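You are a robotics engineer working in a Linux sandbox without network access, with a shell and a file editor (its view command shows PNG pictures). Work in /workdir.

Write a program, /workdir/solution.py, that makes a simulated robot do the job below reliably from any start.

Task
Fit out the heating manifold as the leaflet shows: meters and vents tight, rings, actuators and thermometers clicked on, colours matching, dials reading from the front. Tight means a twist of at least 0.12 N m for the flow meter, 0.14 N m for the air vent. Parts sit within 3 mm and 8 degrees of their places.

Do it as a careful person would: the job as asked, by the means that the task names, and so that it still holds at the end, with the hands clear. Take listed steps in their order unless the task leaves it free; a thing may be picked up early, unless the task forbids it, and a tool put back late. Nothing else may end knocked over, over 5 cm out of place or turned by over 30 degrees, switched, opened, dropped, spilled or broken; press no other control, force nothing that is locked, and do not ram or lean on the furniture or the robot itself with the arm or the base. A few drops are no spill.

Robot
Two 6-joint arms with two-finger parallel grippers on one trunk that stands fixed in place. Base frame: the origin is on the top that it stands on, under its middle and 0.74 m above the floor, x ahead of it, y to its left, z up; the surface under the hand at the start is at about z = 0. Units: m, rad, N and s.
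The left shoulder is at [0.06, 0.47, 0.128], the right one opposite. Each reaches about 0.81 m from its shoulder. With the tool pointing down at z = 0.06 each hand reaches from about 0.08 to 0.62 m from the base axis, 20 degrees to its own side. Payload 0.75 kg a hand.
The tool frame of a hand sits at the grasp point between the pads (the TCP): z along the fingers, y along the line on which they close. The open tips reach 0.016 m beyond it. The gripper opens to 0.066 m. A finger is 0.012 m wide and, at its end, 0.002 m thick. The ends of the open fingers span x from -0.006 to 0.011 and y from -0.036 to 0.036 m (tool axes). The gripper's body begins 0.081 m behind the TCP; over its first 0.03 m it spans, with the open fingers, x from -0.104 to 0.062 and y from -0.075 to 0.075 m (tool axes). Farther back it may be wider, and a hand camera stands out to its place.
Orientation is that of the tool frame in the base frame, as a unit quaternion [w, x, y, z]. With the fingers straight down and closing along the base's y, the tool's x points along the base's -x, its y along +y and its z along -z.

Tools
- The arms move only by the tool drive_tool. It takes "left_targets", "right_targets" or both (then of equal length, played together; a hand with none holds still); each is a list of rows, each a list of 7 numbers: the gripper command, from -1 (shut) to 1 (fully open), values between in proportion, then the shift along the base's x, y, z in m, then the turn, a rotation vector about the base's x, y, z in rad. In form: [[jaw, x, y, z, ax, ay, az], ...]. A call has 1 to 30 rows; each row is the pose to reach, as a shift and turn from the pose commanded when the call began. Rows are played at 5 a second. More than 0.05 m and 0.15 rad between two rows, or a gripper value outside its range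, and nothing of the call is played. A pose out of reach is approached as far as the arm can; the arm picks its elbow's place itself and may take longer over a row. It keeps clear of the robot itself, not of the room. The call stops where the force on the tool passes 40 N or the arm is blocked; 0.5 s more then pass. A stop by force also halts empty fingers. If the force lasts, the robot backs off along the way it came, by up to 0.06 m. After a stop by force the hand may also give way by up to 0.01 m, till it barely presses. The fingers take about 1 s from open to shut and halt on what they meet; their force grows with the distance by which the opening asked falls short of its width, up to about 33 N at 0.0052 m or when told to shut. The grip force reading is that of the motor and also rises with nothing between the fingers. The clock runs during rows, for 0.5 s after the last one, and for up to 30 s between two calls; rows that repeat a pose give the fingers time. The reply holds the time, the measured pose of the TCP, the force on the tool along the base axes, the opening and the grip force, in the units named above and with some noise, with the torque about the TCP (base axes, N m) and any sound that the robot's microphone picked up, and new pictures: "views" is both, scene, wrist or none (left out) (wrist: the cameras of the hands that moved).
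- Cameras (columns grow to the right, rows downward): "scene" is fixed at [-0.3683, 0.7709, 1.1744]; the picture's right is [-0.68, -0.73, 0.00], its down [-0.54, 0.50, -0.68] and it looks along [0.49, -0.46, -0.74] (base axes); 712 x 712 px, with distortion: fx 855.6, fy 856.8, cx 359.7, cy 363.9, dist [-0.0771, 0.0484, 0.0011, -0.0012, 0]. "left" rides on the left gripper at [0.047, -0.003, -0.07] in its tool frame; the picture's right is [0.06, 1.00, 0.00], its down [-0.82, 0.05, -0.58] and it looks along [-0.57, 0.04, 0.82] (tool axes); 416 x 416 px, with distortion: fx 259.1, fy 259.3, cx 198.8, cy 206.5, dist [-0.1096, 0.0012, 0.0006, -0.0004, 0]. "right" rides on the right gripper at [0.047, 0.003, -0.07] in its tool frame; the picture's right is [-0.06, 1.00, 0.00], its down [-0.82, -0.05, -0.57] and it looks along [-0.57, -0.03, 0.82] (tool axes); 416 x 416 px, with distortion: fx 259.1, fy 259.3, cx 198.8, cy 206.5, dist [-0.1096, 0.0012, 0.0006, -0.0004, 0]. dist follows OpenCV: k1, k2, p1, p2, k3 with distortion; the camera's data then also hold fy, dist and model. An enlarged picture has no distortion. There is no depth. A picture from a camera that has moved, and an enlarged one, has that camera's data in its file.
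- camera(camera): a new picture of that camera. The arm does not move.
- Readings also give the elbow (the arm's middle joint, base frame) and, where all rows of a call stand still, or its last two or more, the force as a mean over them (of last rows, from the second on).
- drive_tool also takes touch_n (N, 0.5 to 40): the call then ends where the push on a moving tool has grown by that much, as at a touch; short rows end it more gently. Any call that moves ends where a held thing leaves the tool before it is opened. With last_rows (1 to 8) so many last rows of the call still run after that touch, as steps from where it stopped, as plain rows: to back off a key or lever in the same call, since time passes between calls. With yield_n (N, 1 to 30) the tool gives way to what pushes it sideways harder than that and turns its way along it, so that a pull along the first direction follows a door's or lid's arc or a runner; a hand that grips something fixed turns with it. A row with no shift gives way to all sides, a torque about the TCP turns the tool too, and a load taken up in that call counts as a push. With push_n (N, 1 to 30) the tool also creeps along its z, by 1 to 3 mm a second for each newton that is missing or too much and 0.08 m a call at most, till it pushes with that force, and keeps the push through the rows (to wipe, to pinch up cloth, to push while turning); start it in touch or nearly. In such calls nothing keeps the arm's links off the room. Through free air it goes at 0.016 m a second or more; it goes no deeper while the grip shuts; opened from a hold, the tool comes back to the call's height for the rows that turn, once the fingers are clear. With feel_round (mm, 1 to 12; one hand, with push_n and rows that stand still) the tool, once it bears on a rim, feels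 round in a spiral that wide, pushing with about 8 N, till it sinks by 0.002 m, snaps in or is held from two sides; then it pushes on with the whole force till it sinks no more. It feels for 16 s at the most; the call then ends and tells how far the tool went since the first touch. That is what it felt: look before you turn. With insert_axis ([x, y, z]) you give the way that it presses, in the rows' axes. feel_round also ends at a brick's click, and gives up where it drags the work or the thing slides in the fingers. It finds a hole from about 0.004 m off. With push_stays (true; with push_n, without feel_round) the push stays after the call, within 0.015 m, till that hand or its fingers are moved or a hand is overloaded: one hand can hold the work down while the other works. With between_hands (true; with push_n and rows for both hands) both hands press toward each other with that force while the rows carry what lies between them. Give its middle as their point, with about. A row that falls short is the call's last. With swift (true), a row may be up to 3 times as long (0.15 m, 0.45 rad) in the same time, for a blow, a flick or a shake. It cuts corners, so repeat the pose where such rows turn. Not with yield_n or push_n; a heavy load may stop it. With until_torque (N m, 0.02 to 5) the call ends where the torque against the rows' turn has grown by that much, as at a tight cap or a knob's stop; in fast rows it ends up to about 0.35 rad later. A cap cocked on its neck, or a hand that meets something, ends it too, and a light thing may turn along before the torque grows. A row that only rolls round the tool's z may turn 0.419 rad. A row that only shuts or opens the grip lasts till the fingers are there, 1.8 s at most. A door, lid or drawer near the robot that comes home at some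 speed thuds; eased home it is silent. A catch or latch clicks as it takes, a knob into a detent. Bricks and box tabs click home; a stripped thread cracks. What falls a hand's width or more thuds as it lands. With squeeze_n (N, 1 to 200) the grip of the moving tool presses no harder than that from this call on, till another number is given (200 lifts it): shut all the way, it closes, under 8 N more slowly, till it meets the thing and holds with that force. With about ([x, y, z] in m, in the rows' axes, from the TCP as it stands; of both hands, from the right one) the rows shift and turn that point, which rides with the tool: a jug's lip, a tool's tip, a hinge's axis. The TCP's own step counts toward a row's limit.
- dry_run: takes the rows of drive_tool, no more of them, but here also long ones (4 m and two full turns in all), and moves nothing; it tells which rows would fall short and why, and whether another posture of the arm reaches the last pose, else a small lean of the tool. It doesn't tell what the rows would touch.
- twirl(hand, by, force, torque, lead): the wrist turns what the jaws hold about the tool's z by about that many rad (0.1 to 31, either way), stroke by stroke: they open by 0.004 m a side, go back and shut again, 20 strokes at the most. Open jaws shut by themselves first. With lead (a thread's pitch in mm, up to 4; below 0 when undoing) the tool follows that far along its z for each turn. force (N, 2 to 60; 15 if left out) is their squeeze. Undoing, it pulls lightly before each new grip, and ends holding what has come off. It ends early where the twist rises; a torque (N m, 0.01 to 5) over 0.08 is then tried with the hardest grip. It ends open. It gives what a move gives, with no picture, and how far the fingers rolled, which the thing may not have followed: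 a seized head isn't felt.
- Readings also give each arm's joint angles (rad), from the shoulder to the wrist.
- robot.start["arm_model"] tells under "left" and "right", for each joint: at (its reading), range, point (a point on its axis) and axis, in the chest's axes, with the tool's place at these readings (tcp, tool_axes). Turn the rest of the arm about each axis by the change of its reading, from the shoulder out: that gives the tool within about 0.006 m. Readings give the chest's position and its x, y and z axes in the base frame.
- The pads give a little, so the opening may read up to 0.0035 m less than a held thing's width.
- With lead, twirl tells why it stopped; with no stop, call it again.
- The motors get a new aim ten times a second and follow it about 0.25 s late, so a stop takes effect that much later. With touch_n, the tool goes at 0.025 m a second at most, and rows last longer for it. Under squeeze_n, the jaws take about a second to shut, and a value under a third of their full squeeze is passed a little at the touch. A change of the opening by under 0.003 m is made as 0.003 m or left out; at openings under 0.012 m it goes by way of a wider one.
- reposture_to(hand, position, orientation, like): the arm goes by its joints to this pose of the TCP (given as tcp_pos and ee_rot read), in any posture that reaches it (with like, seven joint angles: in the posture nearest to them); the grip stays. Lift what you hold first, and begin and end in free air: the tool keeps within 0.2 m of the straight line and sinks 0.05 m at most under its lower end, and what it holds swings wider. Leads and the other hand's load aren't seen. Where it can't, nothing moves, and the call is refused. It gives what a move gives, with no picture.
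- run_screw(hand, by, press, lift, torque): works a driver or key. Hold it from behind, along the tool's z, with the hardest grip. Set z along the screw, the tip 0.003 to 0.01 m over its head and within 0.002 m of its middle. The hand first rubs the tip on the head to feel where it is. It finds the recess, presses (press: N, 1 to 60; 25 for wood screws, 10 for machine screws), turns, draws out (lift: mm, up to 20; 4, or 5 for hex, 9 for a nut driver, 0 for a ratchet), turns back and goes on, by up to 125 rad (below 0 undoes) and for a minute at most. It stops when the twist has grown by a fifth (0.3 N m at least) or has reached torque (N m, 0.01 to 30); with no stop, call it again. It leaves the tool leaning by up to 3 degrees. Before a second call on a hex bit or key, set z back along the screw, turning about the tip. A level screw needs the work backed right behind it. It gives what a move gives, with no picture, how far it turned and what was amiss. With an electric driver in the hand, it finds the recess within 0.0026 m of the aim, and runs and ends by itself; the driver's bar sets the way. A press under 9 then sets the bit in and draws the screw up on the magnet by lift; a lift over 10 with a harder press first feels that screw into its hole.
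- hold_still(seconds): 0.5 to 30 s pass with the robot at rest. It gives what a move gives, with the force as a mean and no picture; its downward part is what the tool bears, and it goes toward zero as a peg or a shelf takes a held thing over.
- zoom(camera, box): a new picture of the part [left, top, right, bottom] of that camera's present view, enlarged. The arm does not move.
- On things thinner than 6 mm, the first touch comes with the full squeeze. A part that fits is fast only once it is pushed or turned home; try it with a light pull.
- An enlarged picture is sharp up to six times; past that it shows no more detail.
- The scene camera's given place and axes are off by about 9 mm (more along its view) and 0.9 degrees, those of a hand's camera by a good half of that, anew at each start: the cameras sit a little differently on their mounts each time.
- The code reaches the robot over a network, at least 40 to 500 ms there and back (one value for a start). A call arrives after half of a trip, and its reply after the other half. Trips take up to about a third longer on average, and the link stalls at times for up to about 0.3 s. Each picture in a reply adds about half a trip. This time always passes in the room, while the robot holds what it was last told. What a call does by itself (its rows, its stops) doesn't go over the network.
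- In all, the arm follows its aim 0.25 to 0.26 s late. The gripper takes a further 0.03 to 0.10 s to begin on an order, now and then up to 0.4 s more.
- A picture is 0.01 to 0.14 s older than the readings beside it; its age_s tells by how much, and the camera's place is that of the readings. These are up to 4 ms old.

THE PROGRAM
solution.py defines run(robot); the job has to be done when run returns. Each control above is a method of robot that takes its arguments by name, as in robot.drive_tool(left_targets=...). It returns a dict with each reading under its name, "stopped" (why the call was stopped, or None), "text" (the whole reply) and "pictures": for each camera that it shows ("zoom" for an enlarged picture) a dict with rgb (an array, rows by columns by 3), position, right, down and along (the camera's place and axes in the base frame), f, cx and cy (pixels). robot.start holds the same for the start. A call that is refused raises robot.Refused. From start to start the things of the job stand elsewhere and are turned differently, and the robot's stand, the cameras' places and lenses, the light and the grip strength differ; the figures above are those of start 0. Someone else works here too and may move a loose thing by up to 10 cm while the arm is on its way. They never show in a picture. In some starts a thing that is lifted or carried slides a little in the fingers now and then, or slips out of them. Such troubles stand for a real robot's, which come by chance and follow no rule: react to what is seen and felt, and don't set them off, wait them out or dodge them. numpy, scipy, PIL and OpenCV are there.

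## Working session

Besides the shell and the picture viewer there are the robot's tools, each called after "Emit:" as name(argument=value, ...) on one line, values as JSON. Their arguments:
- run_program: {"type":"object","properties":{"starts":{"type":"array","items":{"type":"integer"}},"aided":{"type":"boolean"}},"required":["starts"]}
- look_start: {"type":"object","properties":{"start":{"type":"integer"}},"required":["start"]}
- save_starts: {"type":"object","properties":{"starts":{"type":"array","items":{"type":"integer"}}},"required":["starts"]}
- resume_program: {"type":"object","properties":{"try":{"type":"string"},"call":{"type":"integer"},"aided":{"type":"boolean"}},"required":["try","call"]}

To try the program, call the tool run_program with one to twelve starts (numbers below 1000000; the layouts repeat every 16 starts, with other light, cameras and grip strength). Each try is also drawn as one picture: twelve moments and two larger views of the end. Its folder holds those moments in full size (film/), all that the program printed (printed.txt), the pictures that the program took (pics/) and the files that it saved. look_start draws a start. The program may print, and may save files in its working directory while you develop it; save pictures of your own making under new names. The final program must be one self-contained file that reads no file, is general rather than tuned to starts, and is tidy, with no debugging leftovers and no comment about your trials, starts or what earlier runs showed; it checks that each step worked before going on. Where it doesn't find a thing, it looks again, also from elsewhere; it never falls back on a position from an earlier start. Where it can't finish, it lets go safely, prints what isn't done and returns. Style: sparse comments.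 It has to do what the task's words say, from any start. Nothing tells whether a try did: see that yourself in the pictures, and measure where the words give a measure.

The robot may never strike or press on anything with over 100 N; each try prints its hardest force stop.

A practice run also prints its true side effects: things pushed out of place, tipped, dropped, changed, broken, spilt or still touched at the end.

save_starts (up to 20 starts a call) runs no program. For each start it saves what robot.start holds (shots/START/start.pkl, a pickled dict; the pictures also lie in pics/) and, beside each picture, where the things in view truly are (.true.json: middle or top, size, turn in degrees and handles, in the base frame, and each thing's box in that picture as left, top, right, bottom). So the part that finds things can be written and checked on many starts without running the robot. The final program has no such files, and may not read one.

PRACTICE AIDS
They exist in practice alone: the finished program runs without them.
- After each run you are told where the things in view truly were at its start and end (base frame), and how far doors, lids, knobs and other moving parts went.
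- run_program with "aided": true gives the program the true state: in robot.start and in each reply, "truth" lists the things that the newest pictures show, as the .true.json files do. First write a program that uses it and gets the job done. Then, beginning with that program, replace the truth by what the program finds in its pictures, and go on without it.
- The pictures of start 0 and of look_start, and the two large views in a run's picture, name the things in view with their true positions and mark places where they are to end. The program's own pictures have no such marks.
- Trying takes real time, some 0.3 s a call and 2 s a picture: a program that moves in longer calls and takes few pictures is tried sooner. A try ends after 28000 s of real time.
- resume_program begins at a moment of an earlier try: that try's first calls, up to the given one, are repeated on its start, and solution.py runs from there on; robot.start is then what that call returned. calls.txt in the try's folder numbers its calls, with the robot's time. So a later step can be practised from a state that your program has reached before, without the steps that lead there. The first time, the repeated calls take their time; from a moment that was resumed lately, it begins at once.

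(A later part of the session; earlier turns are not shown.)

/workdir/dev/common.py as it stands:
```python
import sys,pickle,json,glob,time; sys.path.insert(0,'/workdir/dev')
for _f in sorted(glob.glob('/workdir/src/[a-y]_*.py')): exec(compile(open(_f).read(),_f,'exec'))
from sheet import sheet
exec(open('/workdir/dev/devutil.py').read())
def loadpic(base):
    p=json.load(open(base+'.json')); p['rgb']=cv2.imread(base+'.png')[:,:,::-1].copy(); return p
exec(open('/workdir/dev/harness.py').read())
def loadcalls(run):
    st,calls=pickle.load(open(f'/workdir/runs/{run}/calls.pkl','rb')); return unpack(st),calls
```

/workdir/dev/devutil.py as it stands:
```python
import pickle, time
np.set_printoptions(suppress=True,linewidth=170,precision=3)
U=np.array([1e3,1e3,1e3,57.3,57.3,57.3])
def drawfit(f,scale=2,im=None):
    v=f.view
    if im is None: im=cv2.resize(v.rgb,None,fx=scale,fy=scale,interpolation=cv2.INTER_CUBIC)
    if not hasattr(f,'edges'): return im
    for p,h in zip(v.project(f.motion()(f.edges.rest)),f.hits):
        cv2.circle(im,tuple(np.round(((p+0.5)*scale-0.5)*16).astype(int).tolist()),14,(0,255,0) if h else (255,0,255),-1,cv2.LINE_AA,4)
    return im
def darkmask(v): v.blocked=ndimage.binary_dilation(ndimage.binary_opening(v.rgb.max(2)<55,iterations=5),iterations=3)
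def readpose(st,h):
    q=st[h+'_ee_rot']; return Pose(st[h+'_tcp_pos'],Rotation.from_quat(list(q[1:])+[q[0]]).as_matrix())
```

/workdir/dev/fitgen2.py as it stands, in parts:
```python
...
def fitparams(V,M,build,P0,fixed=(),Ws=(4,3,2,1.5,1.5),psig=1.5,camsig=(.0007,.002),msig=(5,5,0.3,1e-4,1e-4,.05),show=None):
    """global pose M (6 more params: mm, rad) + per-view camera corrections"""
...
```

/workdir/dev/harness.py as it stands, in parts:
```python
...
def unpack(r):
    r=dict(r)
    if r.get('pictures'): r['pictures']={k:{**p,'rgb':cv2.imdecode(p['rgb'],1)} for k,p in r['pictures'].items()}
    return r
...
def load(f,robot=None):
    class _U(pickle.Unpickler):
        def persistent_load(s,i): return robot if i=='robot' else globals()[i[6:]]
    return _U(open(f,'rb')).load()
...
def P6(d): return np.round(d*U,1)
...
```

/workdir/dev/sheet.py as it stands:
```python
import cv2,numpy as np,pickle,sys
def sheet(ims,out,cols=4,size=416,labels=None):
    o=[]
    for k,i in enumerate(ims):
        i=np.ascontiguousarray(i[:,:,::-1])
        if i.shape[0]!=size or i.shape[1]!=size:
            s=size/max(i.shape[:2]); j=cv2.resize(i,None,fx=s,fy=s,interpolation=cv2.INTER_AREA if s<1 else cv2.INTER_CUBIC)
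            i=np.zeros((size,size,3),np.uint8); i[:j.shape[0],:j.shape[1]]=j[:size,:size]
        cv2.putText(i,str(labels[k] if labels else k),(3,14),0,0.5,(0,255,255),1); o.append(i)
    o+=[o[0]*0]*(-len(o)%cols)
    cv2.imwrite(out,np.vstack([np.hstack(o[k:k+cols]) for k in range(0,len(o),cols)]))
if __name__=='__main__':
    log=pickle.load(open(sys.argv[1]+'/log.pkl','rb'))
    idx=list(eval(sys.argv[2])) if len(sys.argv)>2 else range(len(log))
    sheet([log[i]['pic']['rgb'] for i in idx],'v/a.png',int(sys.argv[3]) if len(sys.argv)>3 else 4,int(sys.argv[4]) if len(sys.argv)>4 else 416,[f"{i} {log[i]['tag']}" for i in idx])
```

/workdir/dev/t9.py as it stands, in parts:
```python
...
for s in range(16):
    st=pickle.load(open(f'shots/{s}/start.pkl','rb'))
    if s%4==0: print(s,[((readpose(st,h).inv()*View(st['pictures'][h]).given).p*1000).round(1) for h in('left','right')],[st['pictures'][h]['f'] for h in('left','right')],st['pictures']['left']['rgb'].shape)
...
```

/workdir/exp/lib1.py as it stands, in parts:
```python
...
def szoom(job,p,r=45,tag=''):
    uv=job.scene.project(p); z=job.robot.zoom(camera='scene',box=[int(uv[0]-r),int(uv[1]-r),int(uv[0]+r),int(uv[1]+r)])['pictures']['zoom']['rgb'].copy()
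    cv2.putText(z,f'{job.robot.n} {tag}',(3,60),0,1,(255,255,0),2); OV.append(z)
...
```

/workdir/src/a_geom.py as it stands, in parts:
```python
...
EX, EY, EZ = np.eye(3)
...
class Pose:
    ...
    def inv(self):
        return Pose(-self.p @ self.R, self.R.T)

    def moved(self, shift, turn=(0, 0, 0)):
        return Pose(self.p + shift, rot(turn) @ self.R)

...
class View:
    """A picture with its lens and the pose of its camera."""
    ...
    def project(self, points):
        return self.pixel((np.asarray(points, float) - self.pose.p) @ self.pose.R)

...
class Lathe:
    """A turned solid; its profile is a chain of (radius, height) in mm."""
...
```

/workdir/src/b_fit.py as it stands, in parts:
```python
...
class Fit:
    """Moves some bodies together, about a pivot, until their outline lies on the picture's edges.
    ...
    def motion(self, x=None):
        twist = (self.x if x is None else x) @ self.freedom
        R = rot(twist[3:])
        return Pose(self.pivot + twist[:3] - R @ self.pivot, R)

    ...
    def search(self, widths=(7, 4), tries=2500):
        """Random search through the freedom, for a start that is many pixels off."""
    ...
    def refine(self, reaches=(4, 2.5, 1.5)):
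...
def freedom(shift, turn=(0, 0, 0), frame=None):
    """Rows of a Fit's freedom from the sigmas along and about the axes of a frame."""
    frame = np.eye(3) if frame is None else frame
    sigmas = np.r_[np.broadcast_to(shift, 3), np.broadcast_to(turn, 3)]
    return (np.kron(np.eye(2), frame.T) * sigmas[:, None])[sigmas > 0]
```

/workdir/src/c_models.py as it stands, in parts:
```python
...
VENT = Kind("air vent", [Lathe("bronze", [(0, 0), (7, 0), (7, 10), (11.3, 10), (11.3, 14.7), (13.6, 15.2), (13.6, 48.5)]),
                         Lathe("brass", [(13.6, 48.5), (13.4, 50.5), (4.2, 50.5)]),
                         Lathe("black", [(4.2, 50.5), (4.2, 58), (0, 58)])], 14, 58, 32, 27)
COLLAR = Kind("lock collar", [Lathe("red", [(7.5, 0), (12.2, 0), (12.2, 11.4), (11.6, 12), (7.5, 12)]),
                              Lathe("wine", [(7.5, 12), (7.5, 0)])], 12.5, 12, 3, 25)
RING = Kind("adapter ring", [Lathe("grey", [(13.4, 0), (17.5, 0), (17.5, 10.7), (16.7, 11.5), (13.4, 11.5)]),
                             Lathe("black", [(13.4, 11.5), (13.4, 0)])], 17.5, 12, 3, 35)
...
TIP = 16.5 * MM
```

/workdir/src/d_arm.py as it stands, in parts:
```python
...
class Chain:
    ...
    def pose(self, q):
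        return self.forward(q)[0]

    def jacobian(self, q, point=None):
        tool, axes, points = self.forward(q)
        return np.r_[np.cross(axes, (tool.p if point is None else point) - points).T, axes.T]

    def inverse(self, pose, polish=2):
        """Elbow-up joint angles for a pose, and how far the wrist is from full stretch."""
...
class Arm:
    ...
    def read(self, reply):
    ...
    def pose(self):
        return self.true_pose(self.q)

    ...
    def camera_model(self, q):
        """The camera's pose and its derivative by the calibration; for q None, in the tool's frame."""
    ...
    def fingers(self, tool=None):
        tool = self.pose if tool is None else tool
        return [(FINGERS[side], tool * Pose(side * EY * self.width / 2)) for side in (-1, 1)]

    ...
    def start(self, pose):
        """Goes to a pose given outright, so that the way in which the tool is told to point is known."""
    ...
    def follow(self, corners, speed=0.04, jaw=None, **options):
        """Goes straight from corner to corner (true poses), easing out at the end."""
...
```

Emit:
resume_program(try="017_start0", call=466)

```text
start 0: the program ran to its end; ended at 881 s after 127 calls; force stops 0; side effects: none; picture: runs/018_start0/film.png
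truly, at the start (base frame, m): lock collar middle [0.21, 0.491, 0.006], turned 7.0 degrees; lock collar middle [0.506, 0.5, 0.006], turned 38.0 degrees; lock collar middle [0.073, 0.188, 0.006], turned 140.0 degrees; lock collar middle [0.163, 0.338, 0.006], turned -123.0 degrees; flow meter middle [0.337, 0.561, 0.05], turned -77.0 degrees; valve adapter ring middle [0.129, -0.108, 0.006], turned -89.0 degrees; yellow actuator middle [0.168, -0.322, 0.021], turned -29.0 degrees; flow meter middle [0.349, 0.509, 0.05], turned -77.0 degrees; valve adapter ring middle [0.177, -0.246, 0.006], turned -111.0 degrees; green actuator middle [0.405, -0.174, 0.026], turned -85.0 degrees; flow meter middle [0.36, 0.457, 0.05], turned -77.0 degrees; valve adapter ring middle [0.328, -0.179, 0.006], turned -124.0 degrees; orange actuator middle [0.446, -0.318, 0.026], turned -118.0 degrees; flow meter middle [0.372, 0.406, 0.05], turned -77.0 degrees; valve adapter ring middle [0.25, -0.255, 0.006], turned -63.0 degrees; purple actuator middle [0.47, -0.181, 0.026], turned -75.0 degrees
truly, at the end (base frame, m): lock collar middle [0.21, 0.491, 0.006], turned 7.0 degrees; lock collar middle [0.506, 0.5, 0.006], turned 38.0 degrees; lock collar middle [0.073, 0.188, 0.006], turned 140.0 degrees; lock collar middle [0.355, 0.148, 0.09], turned -115.0 degrees; flow meter middle [0.336, 0.561, 0.05], turned -77.0 degrees; valve adapter ring middle [0.129, -0.108, 0.006], turned -89.0 degrees; yellow actuator middle [0.168, -0.322, 0.021], turned -29.0 degrees; flow meter middle [0.348, 0.509, 0.05], turned -77.0 degrees; valve adapter ring middle [0.177, -0.246, 0.006], turned -111.0 degrees; green actuator middle [0.405, -0.174, 0.026], turned -85.0 degrees; flow meter middle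 [0.36, 0.457, 0.05], turned -77.0 degrees; orange actuator middle [0.446, -0.318, 0.026], turned -118.0 degrees; flow meter middle [0.355, 0.148, 0.092], turned -113.0 degrees; valve adapter ring middle [0.25, -0.255, 0.006], turned -63.0 degrees; purple actuator middle [0.27, -0.018, 0.092], turned -89.0 degrees; air vent middle [0.355, -0.073, 0.093], turned -1.0 degrees
3 -29.9 135.1] tilt [ 1.  -0.5] q5 0.18 w 0.0 grip 25.7 F [-4.  -6.7  3.7] T [0.12, -0.02, -0.03]
   refit pressed 214 0.99 [ 0.3  0.3 -1.3  0.   0.   0. ]
   refit hover 152 0.84 [0.2 0.8 0.2 0.  0.  0. ]
[494] pre p [140.4  -0.3  64.2] tilt [-0.2 -0.1] q5 -0.02 w 43.0 grip 0.1 F [0.5 0.8 2.8] T [-0.07, -0.08, 0.04]
   refit pre 219 0.81 [-0.  -0.2 -0.2  0.   0.   0. ]
   miss [-0.5  0.1  0.6 -0.2 -0.1  0.1]
   miss [-0.5  0.1  0.6 -0.2 -0.1  0.1]
[498] shut p [139.   -0.4  49. ] tilt [-0.1  0.1] q5 -0.02 w 27.0 grip 15.7 F [0.9 1.6 4.7] T [-0.05, 0.01, -0.07]
[499] lifted p [138.3  -0.8  81.1] tilt [-0.6  0.1] q5 -0.02 w 27.0 grip 16.0 F [ 1.6  3.3 -4.2] T [0.0, 0.04, -0.09]
   refit held 228 0.82 [-0.6  0.6  0.   0.  -0.1  0. ]
   hold [-0.3  0.1 17.3] [ 0.1 -0.   0. ]
   sight [-0.6  0.  -0.2]
   refit held 218 0.79 [-0.1 -0.4 -1.1 -0.  -0.   0. ]
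   hold [-0.7  0.1 18.4] [ 0.1 -0.1  0. ]
[510] above p [370.8 -89.5 122.5] tilt [ 0.1 -0. ] q5 2.59 w 27.0 grip 15.7 F [-0.9 -1.1  1.4] T [-0.01, -0.01, -0.04]
   base-site [-0.4  0.5 12.4] t 773.3
== checkpoint 510 vent above t=773
   [511] stopped: stopped in row 4 (right hand): the force on the tool changed by as much as was asked; the commanded pose now lies on the row's line, as far along as the tool got
[511] touch p [371.  -91.3 117.8] tilt [-0.2  0.1] q5 2.59 w 27.0 grip 15.7 F [-4.  -5.5 -3.5] T [0.15, -0.15, 0.03]
   base-site [-0.3 -1.5  7.7] t 775.0
stroke 0 [(0.08, np.float64(9.4)), (0.06, np.float64(9.4)), (0.09, np.float64(9.5))] [-3.8 -3.6 -0.6]
   refit stroke 201 0.72 [0.8 0.8 2.1 0.  0.  0. ]
stroke 1 [(0.16, np.float64(5.1)), (0.14, np.float64(5.1)), (0.12, np.float64(5.1))] [-2.2 -3.5  2.2]
   refit stroke 239 0.84 [1.1 0.9 2.3 0.  0.  0. ]
stroke 2 [(0.16, np.float64(5.3)), (0.19, np.float64(5.3)), (0.15, np.float64(5.3))] [-2.  -3.2  0.9]
   refit stroke 236 0.79 [0.9 0.7 2.2 0.  0.  0. ]
stroke 3 [(0.09, np.float64(5.2)), (0.19, np.float64(5.2)), (0.11, np.float64(5.2))] [2.5 1.  4. ]
   refit stroke 224 0.78 [0.9 0.8 2.3 0.  0.  0. ]
stroke 4 [(0.19, np.float64(5.3)), (0.11, np.float64(5.3)), (0.12, np.float64(5.3))] [-3.3 -5.3  0.7]
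   refit stroke 209 0.75 [0.8 0.9 2.1 0.  0.  0. ]
stroke 5 [(0.15, np.float64(5.1)), (0.19, np.float64(5.1)), (0.16, np.float64(5.1))] [-0.6 -1.3  2.1]
   refit stroke 241 0.81 [1.1 0.9 2.3 0.  0.  0. ]
   refit left 180 0.74 [0.8 1.1 5.5 0.  0.  0. ]
   left at [0.8 1.1 5.5]
== checkpoint 593 vent done t=881
calls 593 pics 12 sim 881s real 161s cpu 2s
```

```bash
cd /workdir && head -12 runs/018_start0/printed.txt | cut -c1-900; cat exp/e5.py exp/e6.py | cut -c1-260
```

```text
[468] above p [289.8 -29.9 136.1] tilt [-0.1  0.3] q5 0.17 w 0.0 grip 25.5 F [ 0.3  5.  12.9] T [-0.26, 0.03, -0.07]
[-0.3  1.2  1. ]
   [469] stopped: stopped in row 2 (right hand): the force on the tool changed by as much as was asked; the commanded pose now lies on the row's line, as far along as the tool got
[469] touch p [289.2 -31.8 136.4] tilt [-0.3  0.3] q5 0.18 w 0.0 grip 25.6 F [-4.6 -7.8 -3.4] T [0.04, -0.1, -0.11]
[-0.8 -0.7  1.3]
   [485] heard: snap
[0.  0.8 1.5]:2 [0.3 1.4 1.1]:3 [0.4 1.6 1. ]:7 [0.7 2.  1. ]:9 [0.7 1.9 1. ]:10 [0.8 2.1 1. ]:12 [0.7 2.  1. ]:13 [0.7 2.3 1. ]:13 [0.8 2.4 1. ]:15 [1.2 3.  1. ]:15 [1.1 2.9 1.1]:16 [1.5 3.4 0.9]:19 [1.7 3.9 0.7]:17 [1.7 3.8 0.7]:21 [1.8 3.9 0.7]:23 [ 0.8  2.2 -0.1]:25
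[485] pressed p [290.5 -29.6 135.2] tilt [ 2.3 -1.1] q5 0.18 w 0.0 grip 25.7 F [ 0.1 -1.  25. ] T [-0.45, 0.24, -0.06]
[486] unloaded p [290.3 -29.9 135.1] tilt [ 1.  -0.5] q5 0.18 w 0.0 grip 25.7 F [-4.  -6.7  3.7] T [0.12, -0.02, -0.03]
   refit pressed 214 0.99 [ 0.3  0.3 -1.3  0.   0.   0. ]
   refit hover 152 0.84 [0.2 0.8 0.2 0.  0.  0. ]
[494] pre p [140.4  -0.3  64.2] tilt [-0.2 -0.1] q5 -0.02 w 43.0 grip 0.1 F [0.5 0.8 2.8] T [-0.07, -0.08, 0.04]
def main(r,job):
    a=job.arms['left']; t=job.things[0]; site=job.manifold([.0425,.0825,.070]); yaw=-0.7
    def rel(tag): st(a,tag); print('   base-site',mm((a.pose*t.hold).p-site),'t',r.t); text(a.reply)
    try:
        a.follow([tool_for(t,site+EZ*.001,yaw)],0.004); rel('near')
        a.read(r.drive_tool(left_targets=[[-1,0,0,0,0,0,0]]*5,push_n=6,feel_round=3)); rel('feel')
        a.rest(); rel('rest'); v=a.look(); OV.append(v.rgb)
        checkpoint(job,'in socket')
        for k in range(2):
            a.read(r.twirl(hand='left',by=6.28,lead=2,torque=0.16)); rel('twirl'); a.rest(); refit(job,a,t,.002,.03,tag='x') if 0 else OV.append(a.look().rgb)
    finally: saveov()
def run(robot): devrun(robot,main,'/workdir/runs/009_start0/ck_162.pkl')
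def main(r,job):
    a=job.arms['left']; t=job.things[0]; site=job.manifold([.0425,.0825,.070]); yaw=-0.7
    def rel(tag): st(a,tag); print('   tcp-site',mm(a.pose.p-site),'t',r.t)
    try:
        t.pose=Pose(site-EZ*.003)
        for k in range(6):
            q=a.q[5]; roll(a,-2.7,until_torque=0.1,squeeze_n=15); rel(f'stroke {q-a.q[5]:.2f}'); stop=a.reply['stopped']
            if stop: text(a.reply)
            a.grip(0.035); rel('open'); roll(a,2.7); rel('back'); a.rest(); refit(job,a,t,[.001,.001,.002],tag='x'); print('   meter-site',mm(t.pose.p-site))
            g=Pose(site+EZ*(t.pose.p[2]-site[2]+.014+TIP),a.pose.R); g=g.moved(0,swing(g.axis,-EZ)); a.settle(g,tolerance=.0007); 
            a.grip(squeeze_n=15); rel('shut')
            if stop: break
        checkpoint(job,'seated')
    finally: saveov()
def run(robot): devrun(robot,main,'/workdir/runs/010_start0/ck_166.pkl')
```

```bash
cd /workdir
cat > /tmp/h.py <<'EOF'
exec(open('/workdir/dev/common.py').read()); exec(open('/workdir/exp/lib1.py').read())
job=load('runs/017_start0/ck_466.pkl')
for run,name,lo,hi in (('017_start0','right',370,388),('018_start0','right',472,485),('017_start0','left',424,434),('016_start0','left',252,274),('016_start0','right',319,335)):
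    st_,calls=loadcalls(run)
    a=job.arms[name]; cmd=None; D=[];T=[]
    for n,nm,kw,r in calls:
        if lo<=n<=hi and name+'_tcp_pos' in r and nm=='drive_tool':
            a.read(r); row=np.array(kw[name+'_targets'][-1])
            cmd=a.reading if cmd is None else cmd.moved(row[1:4],row[4:])
            D.append(a.chain.inverse(cmd)[0]-a.q); T.append(-a.chain.jacobian(a.q).T@np.r_[a.force,r[name+'_ft_torque']])
    D=np.array(D);T=np.array(T)
    print(run,name,'K',[round(np.polyfit(D[:,j],T[:,j],1)[0]) for j in range(6)],'dq',(D[-1]*1000).round(0),'dT',(T[-1]-T[0]).round(2),'lever',a.chain.jacobian(a.q)[2].round(3))
EOF
python /tmp/h.py
```

```text
017_start0 right K [26, 249, 284, 63, 77, 2] dq [ -1.  53.  24.   7. -28.  -1.] dT [-0.52 15.58  8.09  0.34 -1.41  0.09] lever [ 0.    -0.502 -0.308  0.    -0.012 -0.   ]
018_start0 right K [-49, 182, 189, 16, 107, -15] dq [  0.  44.  10.   0. -14.  -0.] dT [ 0.45  8.83  3.47  0.18 -1.77 -0.06] lever [ 0.    -0.502 -0.306  0.002 -0.007 -0.   ]
017_start0 left K [-74, 238, 272, 15, 68, 9] dq [  1.  22.   5.  -2. -12.   2.] dT [ 0.11  4.27  1.12  0.08 -1.47  0.05] lever [-0.    -0.4   -0.291 -0.001 -0.012 -0.   ]
016_start0 left K [27, 226, 262, 24, 77, 6] dq [ -6.  61.  32.  -3. -38.  -0.] dT [-0.23 17.39 10.42 -0.02 -0.98 -0.14] lever [-0.    -0.442 -0.301 -0.001 -0.018  0.   ]
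016_start0 right K [-15, 191, 107, -12, 136, 9] dq [  2.  50.   5.  -1. -24.   3.] dT [-0.01  9.32  1.77 -0.09 -3.22  0.03] lever [ 0.    -0.496 -0.291  0.015 -0.001 -0.   ]
```

```bash
cd /workdir && cat > /tmp/h.py <<'EOF'
exec(open('/workdir/dev/common.py').read())
tiles=[]
xs=np.arange(0.85,-0.12,-.004); ys=np.arange(1.0,-.85,-.004)
G=np.stack([*np.meshgrid(xs,ys,indexing='ij'),np.zeros((len(xs),len(ys)))],-1)
for s in range(16):
    st=pickle.load(open(f'shots/{s}/start.pkl','rb')); v=View(st['pictures']['scene']); uv=v.project(G).astype(np.float32)
    im=cv2.remap(v.rgb,uv[...,0],uv[...,1],cv2.INTER_LINEAR)
    for y in(.47,-.47): cv2.circle(im,(int((1-y)/.004),int((.85-.06)/.004)),int(.58/.004),(0,255,255),1)
    cv2.putText(im,str(s),(3,14),0,.5,(255,255,0),2); tiles.append(im[:,:,::-1])
    print(s,st['left_tcp_pos'],st['right_tcp_pos'],end=' ')
cv2.imwrite('v/a.png',np.vstack([np.hstack(tiles[k:k+4]) for k in range(0,16,4)]))
EOF
python /tmp/h.py
```

```text
0 [0.3346, 0.38, 0.3308] [0.3946, -0.4696, 0.2022] 1 [0.3513, 0.2276, 0.2455] [0.3383, -0.0958, 0.2439] 2 [0.3342, 0.3365, 0.2783] [0.2867, -0.0118, 0.2429] 3 [0.2738, 0.3171, 0.3491] [0.2863, -0.0163, 0.2431] 4 [0.2863, 0.2087, 0.2843] [0.3487, -0.0466, 0.2428] 5 [0.3165, 0.2743, 0.2697] [0.2855, -0.032, 0.2653] 6 [0.2968, 0.4556, 0.2969] [0.3946, -0.4695, 0.202] 7 [0.3076, 0.1764, 0.2659] [0.3398, -0.09, 0.2435] 8 [0.3001, 0.4406, 0.3419] [0.3947, -0.4704, 0.2025] 9 [0.3112, 0.168, 0.2937] [0.2794, -0.0682, 0.2763] 10 [0.3167, 0.2743, 0.2817] [0.3466, -0.0561, 0.2428] 11 [0.3777, 0.3498, 0.2682] [0.3948, -0.4699, 0.2024] 12 [0.3498, 0.2291, 0.2449] [0.2857, -0.034, 0.243] 13 [0.3164, 0.3776, 0.3009] [0.3951, -0.47, 0.2022] 14 [0.3489, 0.2303, 0.2449] [0.3463, -0.0626, 0.2428] 15 [0.325, 0.3632, 0.2939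] [0.3946, -0.4696, 0.202] 
```

View /workdir/v/a.png

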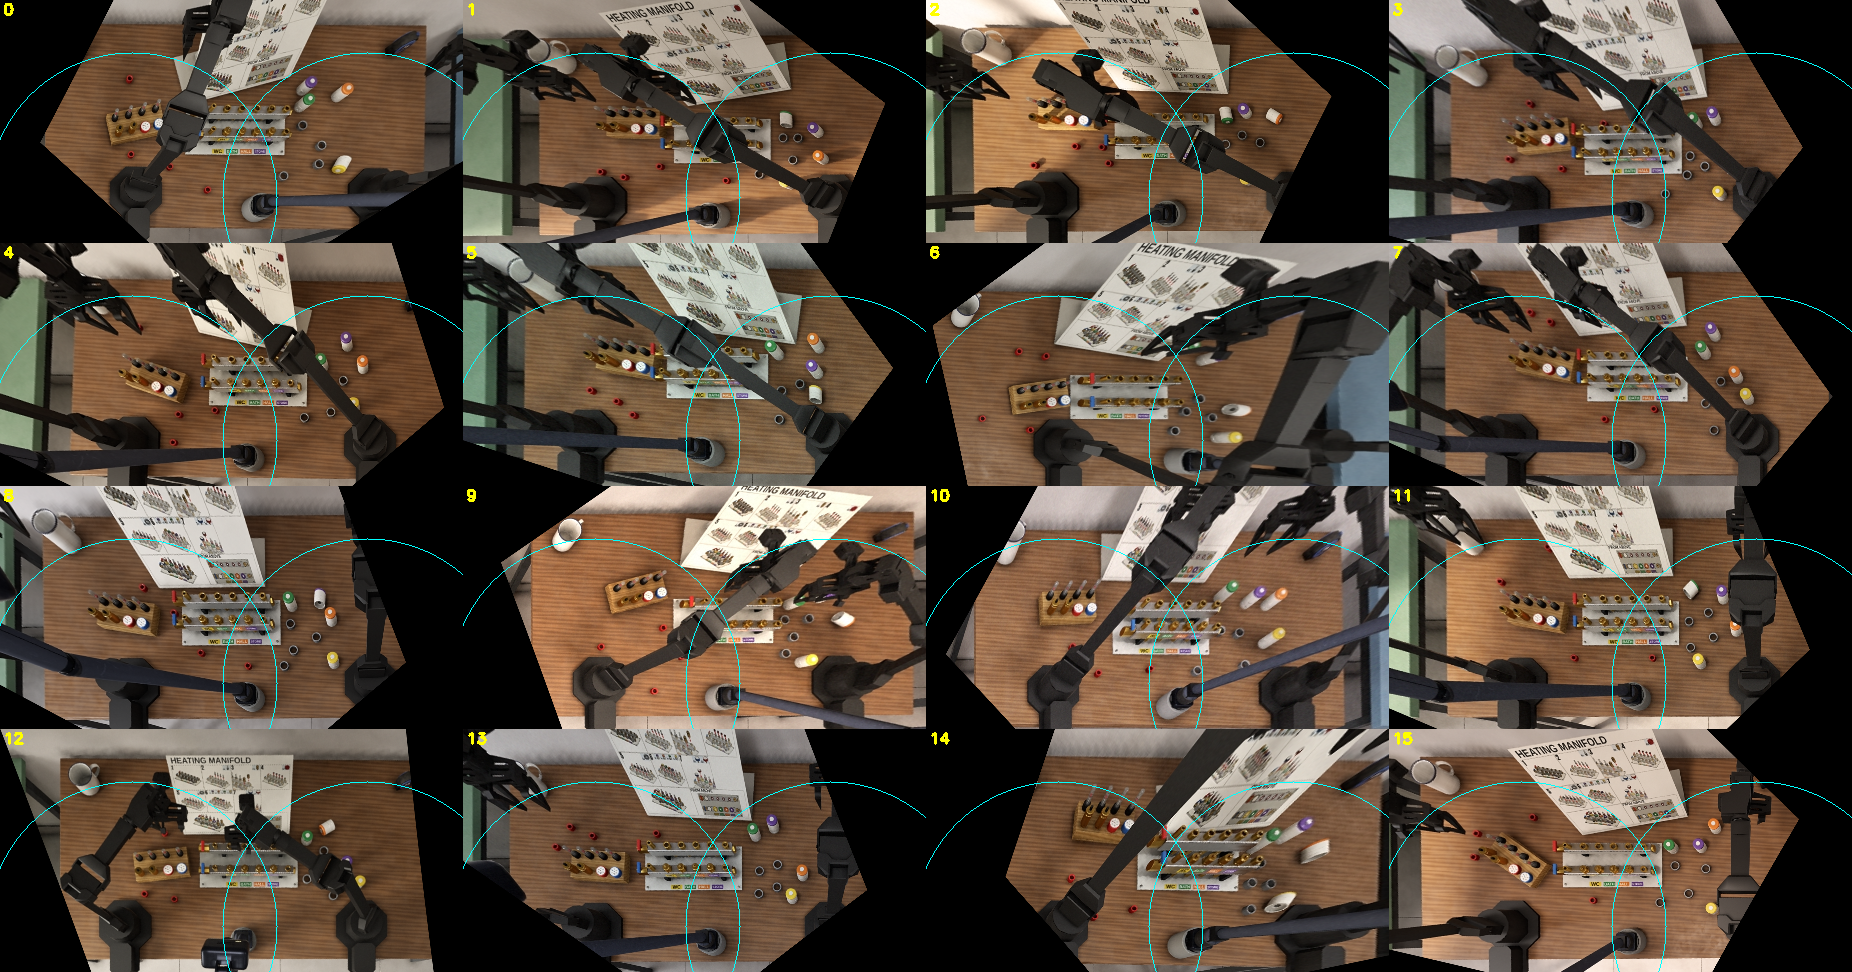

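```bash
cd /workdir && cat > dev/t18.py <<'EOF'
exec(open('/workdir/dev/common.py').read()); exec(open('/workdir/exp/lib1.py').read()); exec(open('/workdir/dev/fitgen2.py').read())
job=load('runs/017_start0/ck_466.pkl')
def views(run,hand,ns,kind,z0):
    st,calls=loadcalls(run); a=job.arms[hand]; out=[]
    for n,name,kw,r in calls:
        if isinstance(r,dict) and hand+'_gripper_width' in r: a.width=r[hand+'_gripper_width']
        if n in ns:
            v=View(unpack(r)['pictures'][hand]); a.q=a.chain.inverse(v.given*a.mount.inv())[0]; v.pose=a.camera_model(a.q)[0]
            held=a.width<kind.width+.002
            p=Pose(a.pose([0,0,TIP-0]) - EZ*kind.grip) if held else Pose([*a.pose.p[:2],z0])
            f=Fit(v,[(kind.solids,p)]+a.fingers(),[0],p.p,freedom([.004,.004,.001]),2.5).search((8,4),800).refine((4,2.5,1.5,1.5)); p=f.motion()*p
            v.pose=p.inv()*v.pose; v.fingers=[(s,p.inv()*q) for s,q in a.fingers()]; out.append(v); print(n,held,f.count,round(f.share,2))
    return out
st,calls=loadcalls('013_start0'); print([n for n,name,kw,r in calls if name=='camera'])
V=views('016_start0','right',(290,293,298),RING,0)
b=lambda q:[Lathe("grey",[(q['ri'],0),(q['ro'],0),(q['ro'],q['h']-q['c']),(q['ro']-q['c'],q['h']),(q['ri'],q['h'])]),Lathe("black",[(q['ri'],q['h']),(q['ri'],q['l']),(q['ri']+1.2,0.01)])]
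q,M,ims=fitparams(V,Pose(),b,dict(ri=13.4,ro=17.5,h=11.5,c=.5,l=1),('c',),camsig=(.001,.0005),msig=(2,2,1,1e-4,1e-4,1e-4))
ns=[n for n,name,kw,r in calls if name=='camera'][:3]
V=views('013_start0','left',ns,COLLAR,0)
b=lambda q:[Lathe("red",[(q['ri'],0),(q['ro'],0),(q['ro'],q['h']-q['c']),(q['ro']-q['c'],q['h']),(q['ri'],q['h'])]),Lathe("wine",[(q['ri'],q['h']),(q['ri'],q['l']),(q['ri']+1.2,0.01)])]
q,M,i2=fitparams(V,Pose(),b,dict(ri=7.5,ro=12.2,h=12,c=.4,l=1),('c',),camsig=(.001,.0005),msig=(2,2,1,1e-4,1e-4,1e-4)); ims+=i2
V=views('018_start0','right',[n for n,name,kw,r in loadcalls('018_start0')[1] if name=='camera'][1:4],VENT,0)+views('017_start0','left',(464,),VENT,0)
b=lambda q:[Lathe("bronze",[(0,0),(7,0),(7,10),(11.3,10),(11.3,q['z1']-.5),(q['r'],q['z1']),(q['r'],q['h']-1),(q['rt'],q['h']),(q['rc'],q['h'])]),Lathe("black",[(q['rc'],q['h']),(q['rc'],q['hc']),(0,q['hc'])])]
q,M,i2=fitparams(V,Pose(),b,dict(z1=15.2,r=13.6,h=50.5,rt=13.4,rc=4.2,hc=58),(),camsig=(.001,.0005),msig=(2,2,.3,1e-4,1e-4,1e-4)); ims+=i2
sheet(ims,'v/a.png',5,380)
EOF
python dev/t18.py
```

```text
[217, 220, 225, 228, 231, 235, 239]
290 False 234 0.76
293 False 242 0.7
298 True 224 0.58
794 med 0.223 M [0.4 0.2 0.1] [ 0. -0.  0.] cam rms [0.3 0.1 0.2 0.  0.  0. ]
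ri=13.6, ro=17.8, h=9.4?, l=1.0?
217 False 135 0.93
220 False 138 0.86
225 True 91 0.56
371 med 0.199 M [ 0.  -0.   0.2] [-0. -0. -0.] cam rms [0.1 0.1 0.1 0.  0.  0. ]
ri=7.9, ro=12.2, h=11.5?, l=1.0?
493 False 151 0.82
496 False 215 0.8
501 True 237 0.85
464 False 200 0.78
693 med 0.323 M [-0.1  0.2  0. ] [ 0. -0.  0.] cam rms [0.  0.  0.1 0.  0.  0. ]
z1=15.5?, r=13.6, h=50.7?, rt=13.2, rc=4.1, hc=58.0?
```

View /workdir/v/a.png

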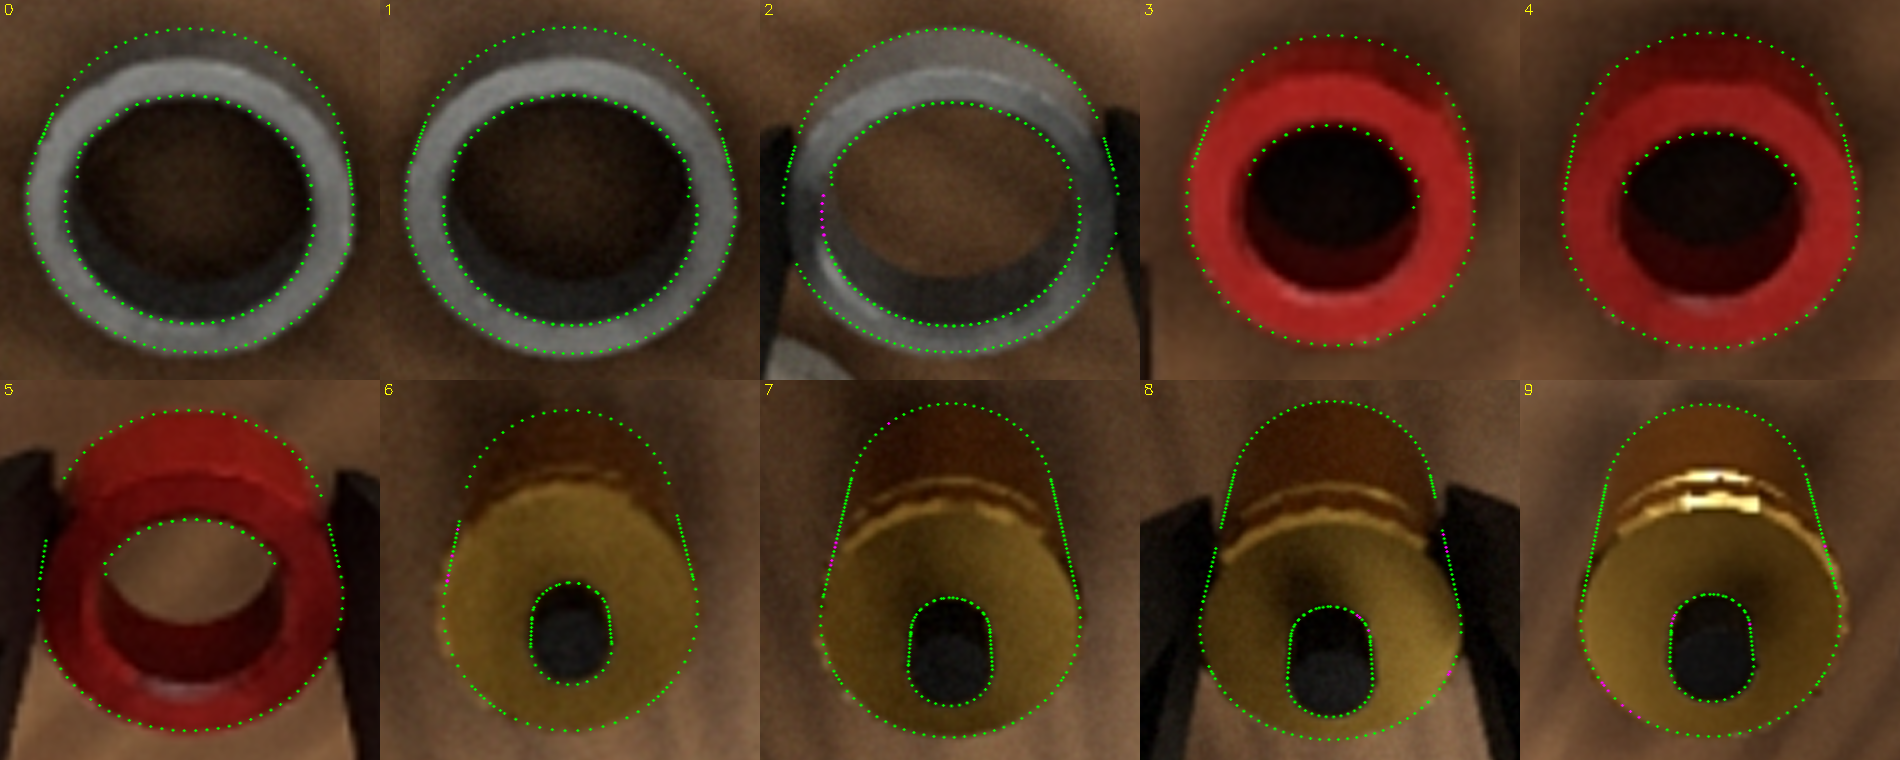

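```bash
cd /workdir && python - <<'EOF'
src=open('/workdir/dev/t18.py').read().split("st,calls=loadcalls('013_start0')")[0]
exec(src)
for kind,s1,s2,V,P0 in ((RING,'grey','black',views('016_start0','right',(290,293,298),RING,0),dict(ri=13.6,ro=17.8,lo=.5,li=.5,hi=11.5)),(COLLAR,'red','wine',views('013_start0','left',(217,220,225),COLLAR,0),dict(ri=7.9,ro=12.2,lo=.5,li=.5,hi=11.5))):
    b=lambda q:[Lathe(s1,[(q['ri'],q['lo']),(q['ro'],q['lo']),(q['ro'],q['hi']),(q['ri'],q['hi'])]),Lathe(s2,[(q['ri'],q['hi']),(q['ri'],q['lo'])])]
    q,M,ims=fitparams(V,Pose(),b,P0,('li',),camsig=(.001,.0005),msig=(2,2,1e-3,1e-4,1e-4,1e-4))
    for v in V:
        for turn in (0,.1):
            f=Fit(v,[(b(q),M)]+v.fingers,[0],M.p,freedom(.002,[turn,turn,0]),2.5).refine((4,2.5,1.5,1.5)); print(f.count,round(f.share,2),P6(f.x@f.freedom))
EOF
```

```text
290 False 234 0.76
293 False 242 0.7
298 True 224 0.58
217 False 135 0.93
220 False 138 0.86
225 True 91 0.56
1012 med 0.203 M [-0.2 -0.  -0. ] [ 0. -0.  0.] cam rms [0.2 0.1 0.2 0.  0.  0. ]
ri=13.4, ro=17.5, lo=1.0?, hi=10.8?
292 0.95 [ 0.   0.  -0.1  0.   0.   0. ]
293 0.95 [ 0.1  0.1 -0.1  0.2 -0.1  0. ]
327 0.97 [-0.  -0.   0.1  0.   0.   0. ]
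334 0.99 [ 0.1  0.1 -0.1  0.5 -0.2  0. ]
305 0.79 [-0. -0.  0.  0.  0.  0.]
330 0.85 [ 0.2  0.1 -0.3  0.5 -1.4  0. ]
431 med 0.183 M [-0.1  0.1  0. ] [-0. -0.  0.] cam rms [0.1 0.1 0.1 0.  0.  0. ]
ri=7.8, ro=12.2, lo=0.8?, hi=11.6?
130 0.88 [ 0.1 -0.1 -0.4  0.   0.   0. ]
128 0.86 [ 0.  -0.  -0.3  0.8  0.4  0. ]
157 0.96 [ 0.  -0.1 -0.1  0.   0.   0. ]
159 0.98 [-0.  -0.  -0.1  0.3  0.3  0. ]
156 0.95 [-0.2  0.1  0.4  0.   0.   0. ]
156 0.95 [ 0.   0.   0.1 -0.2 -0.7  0. ]
```

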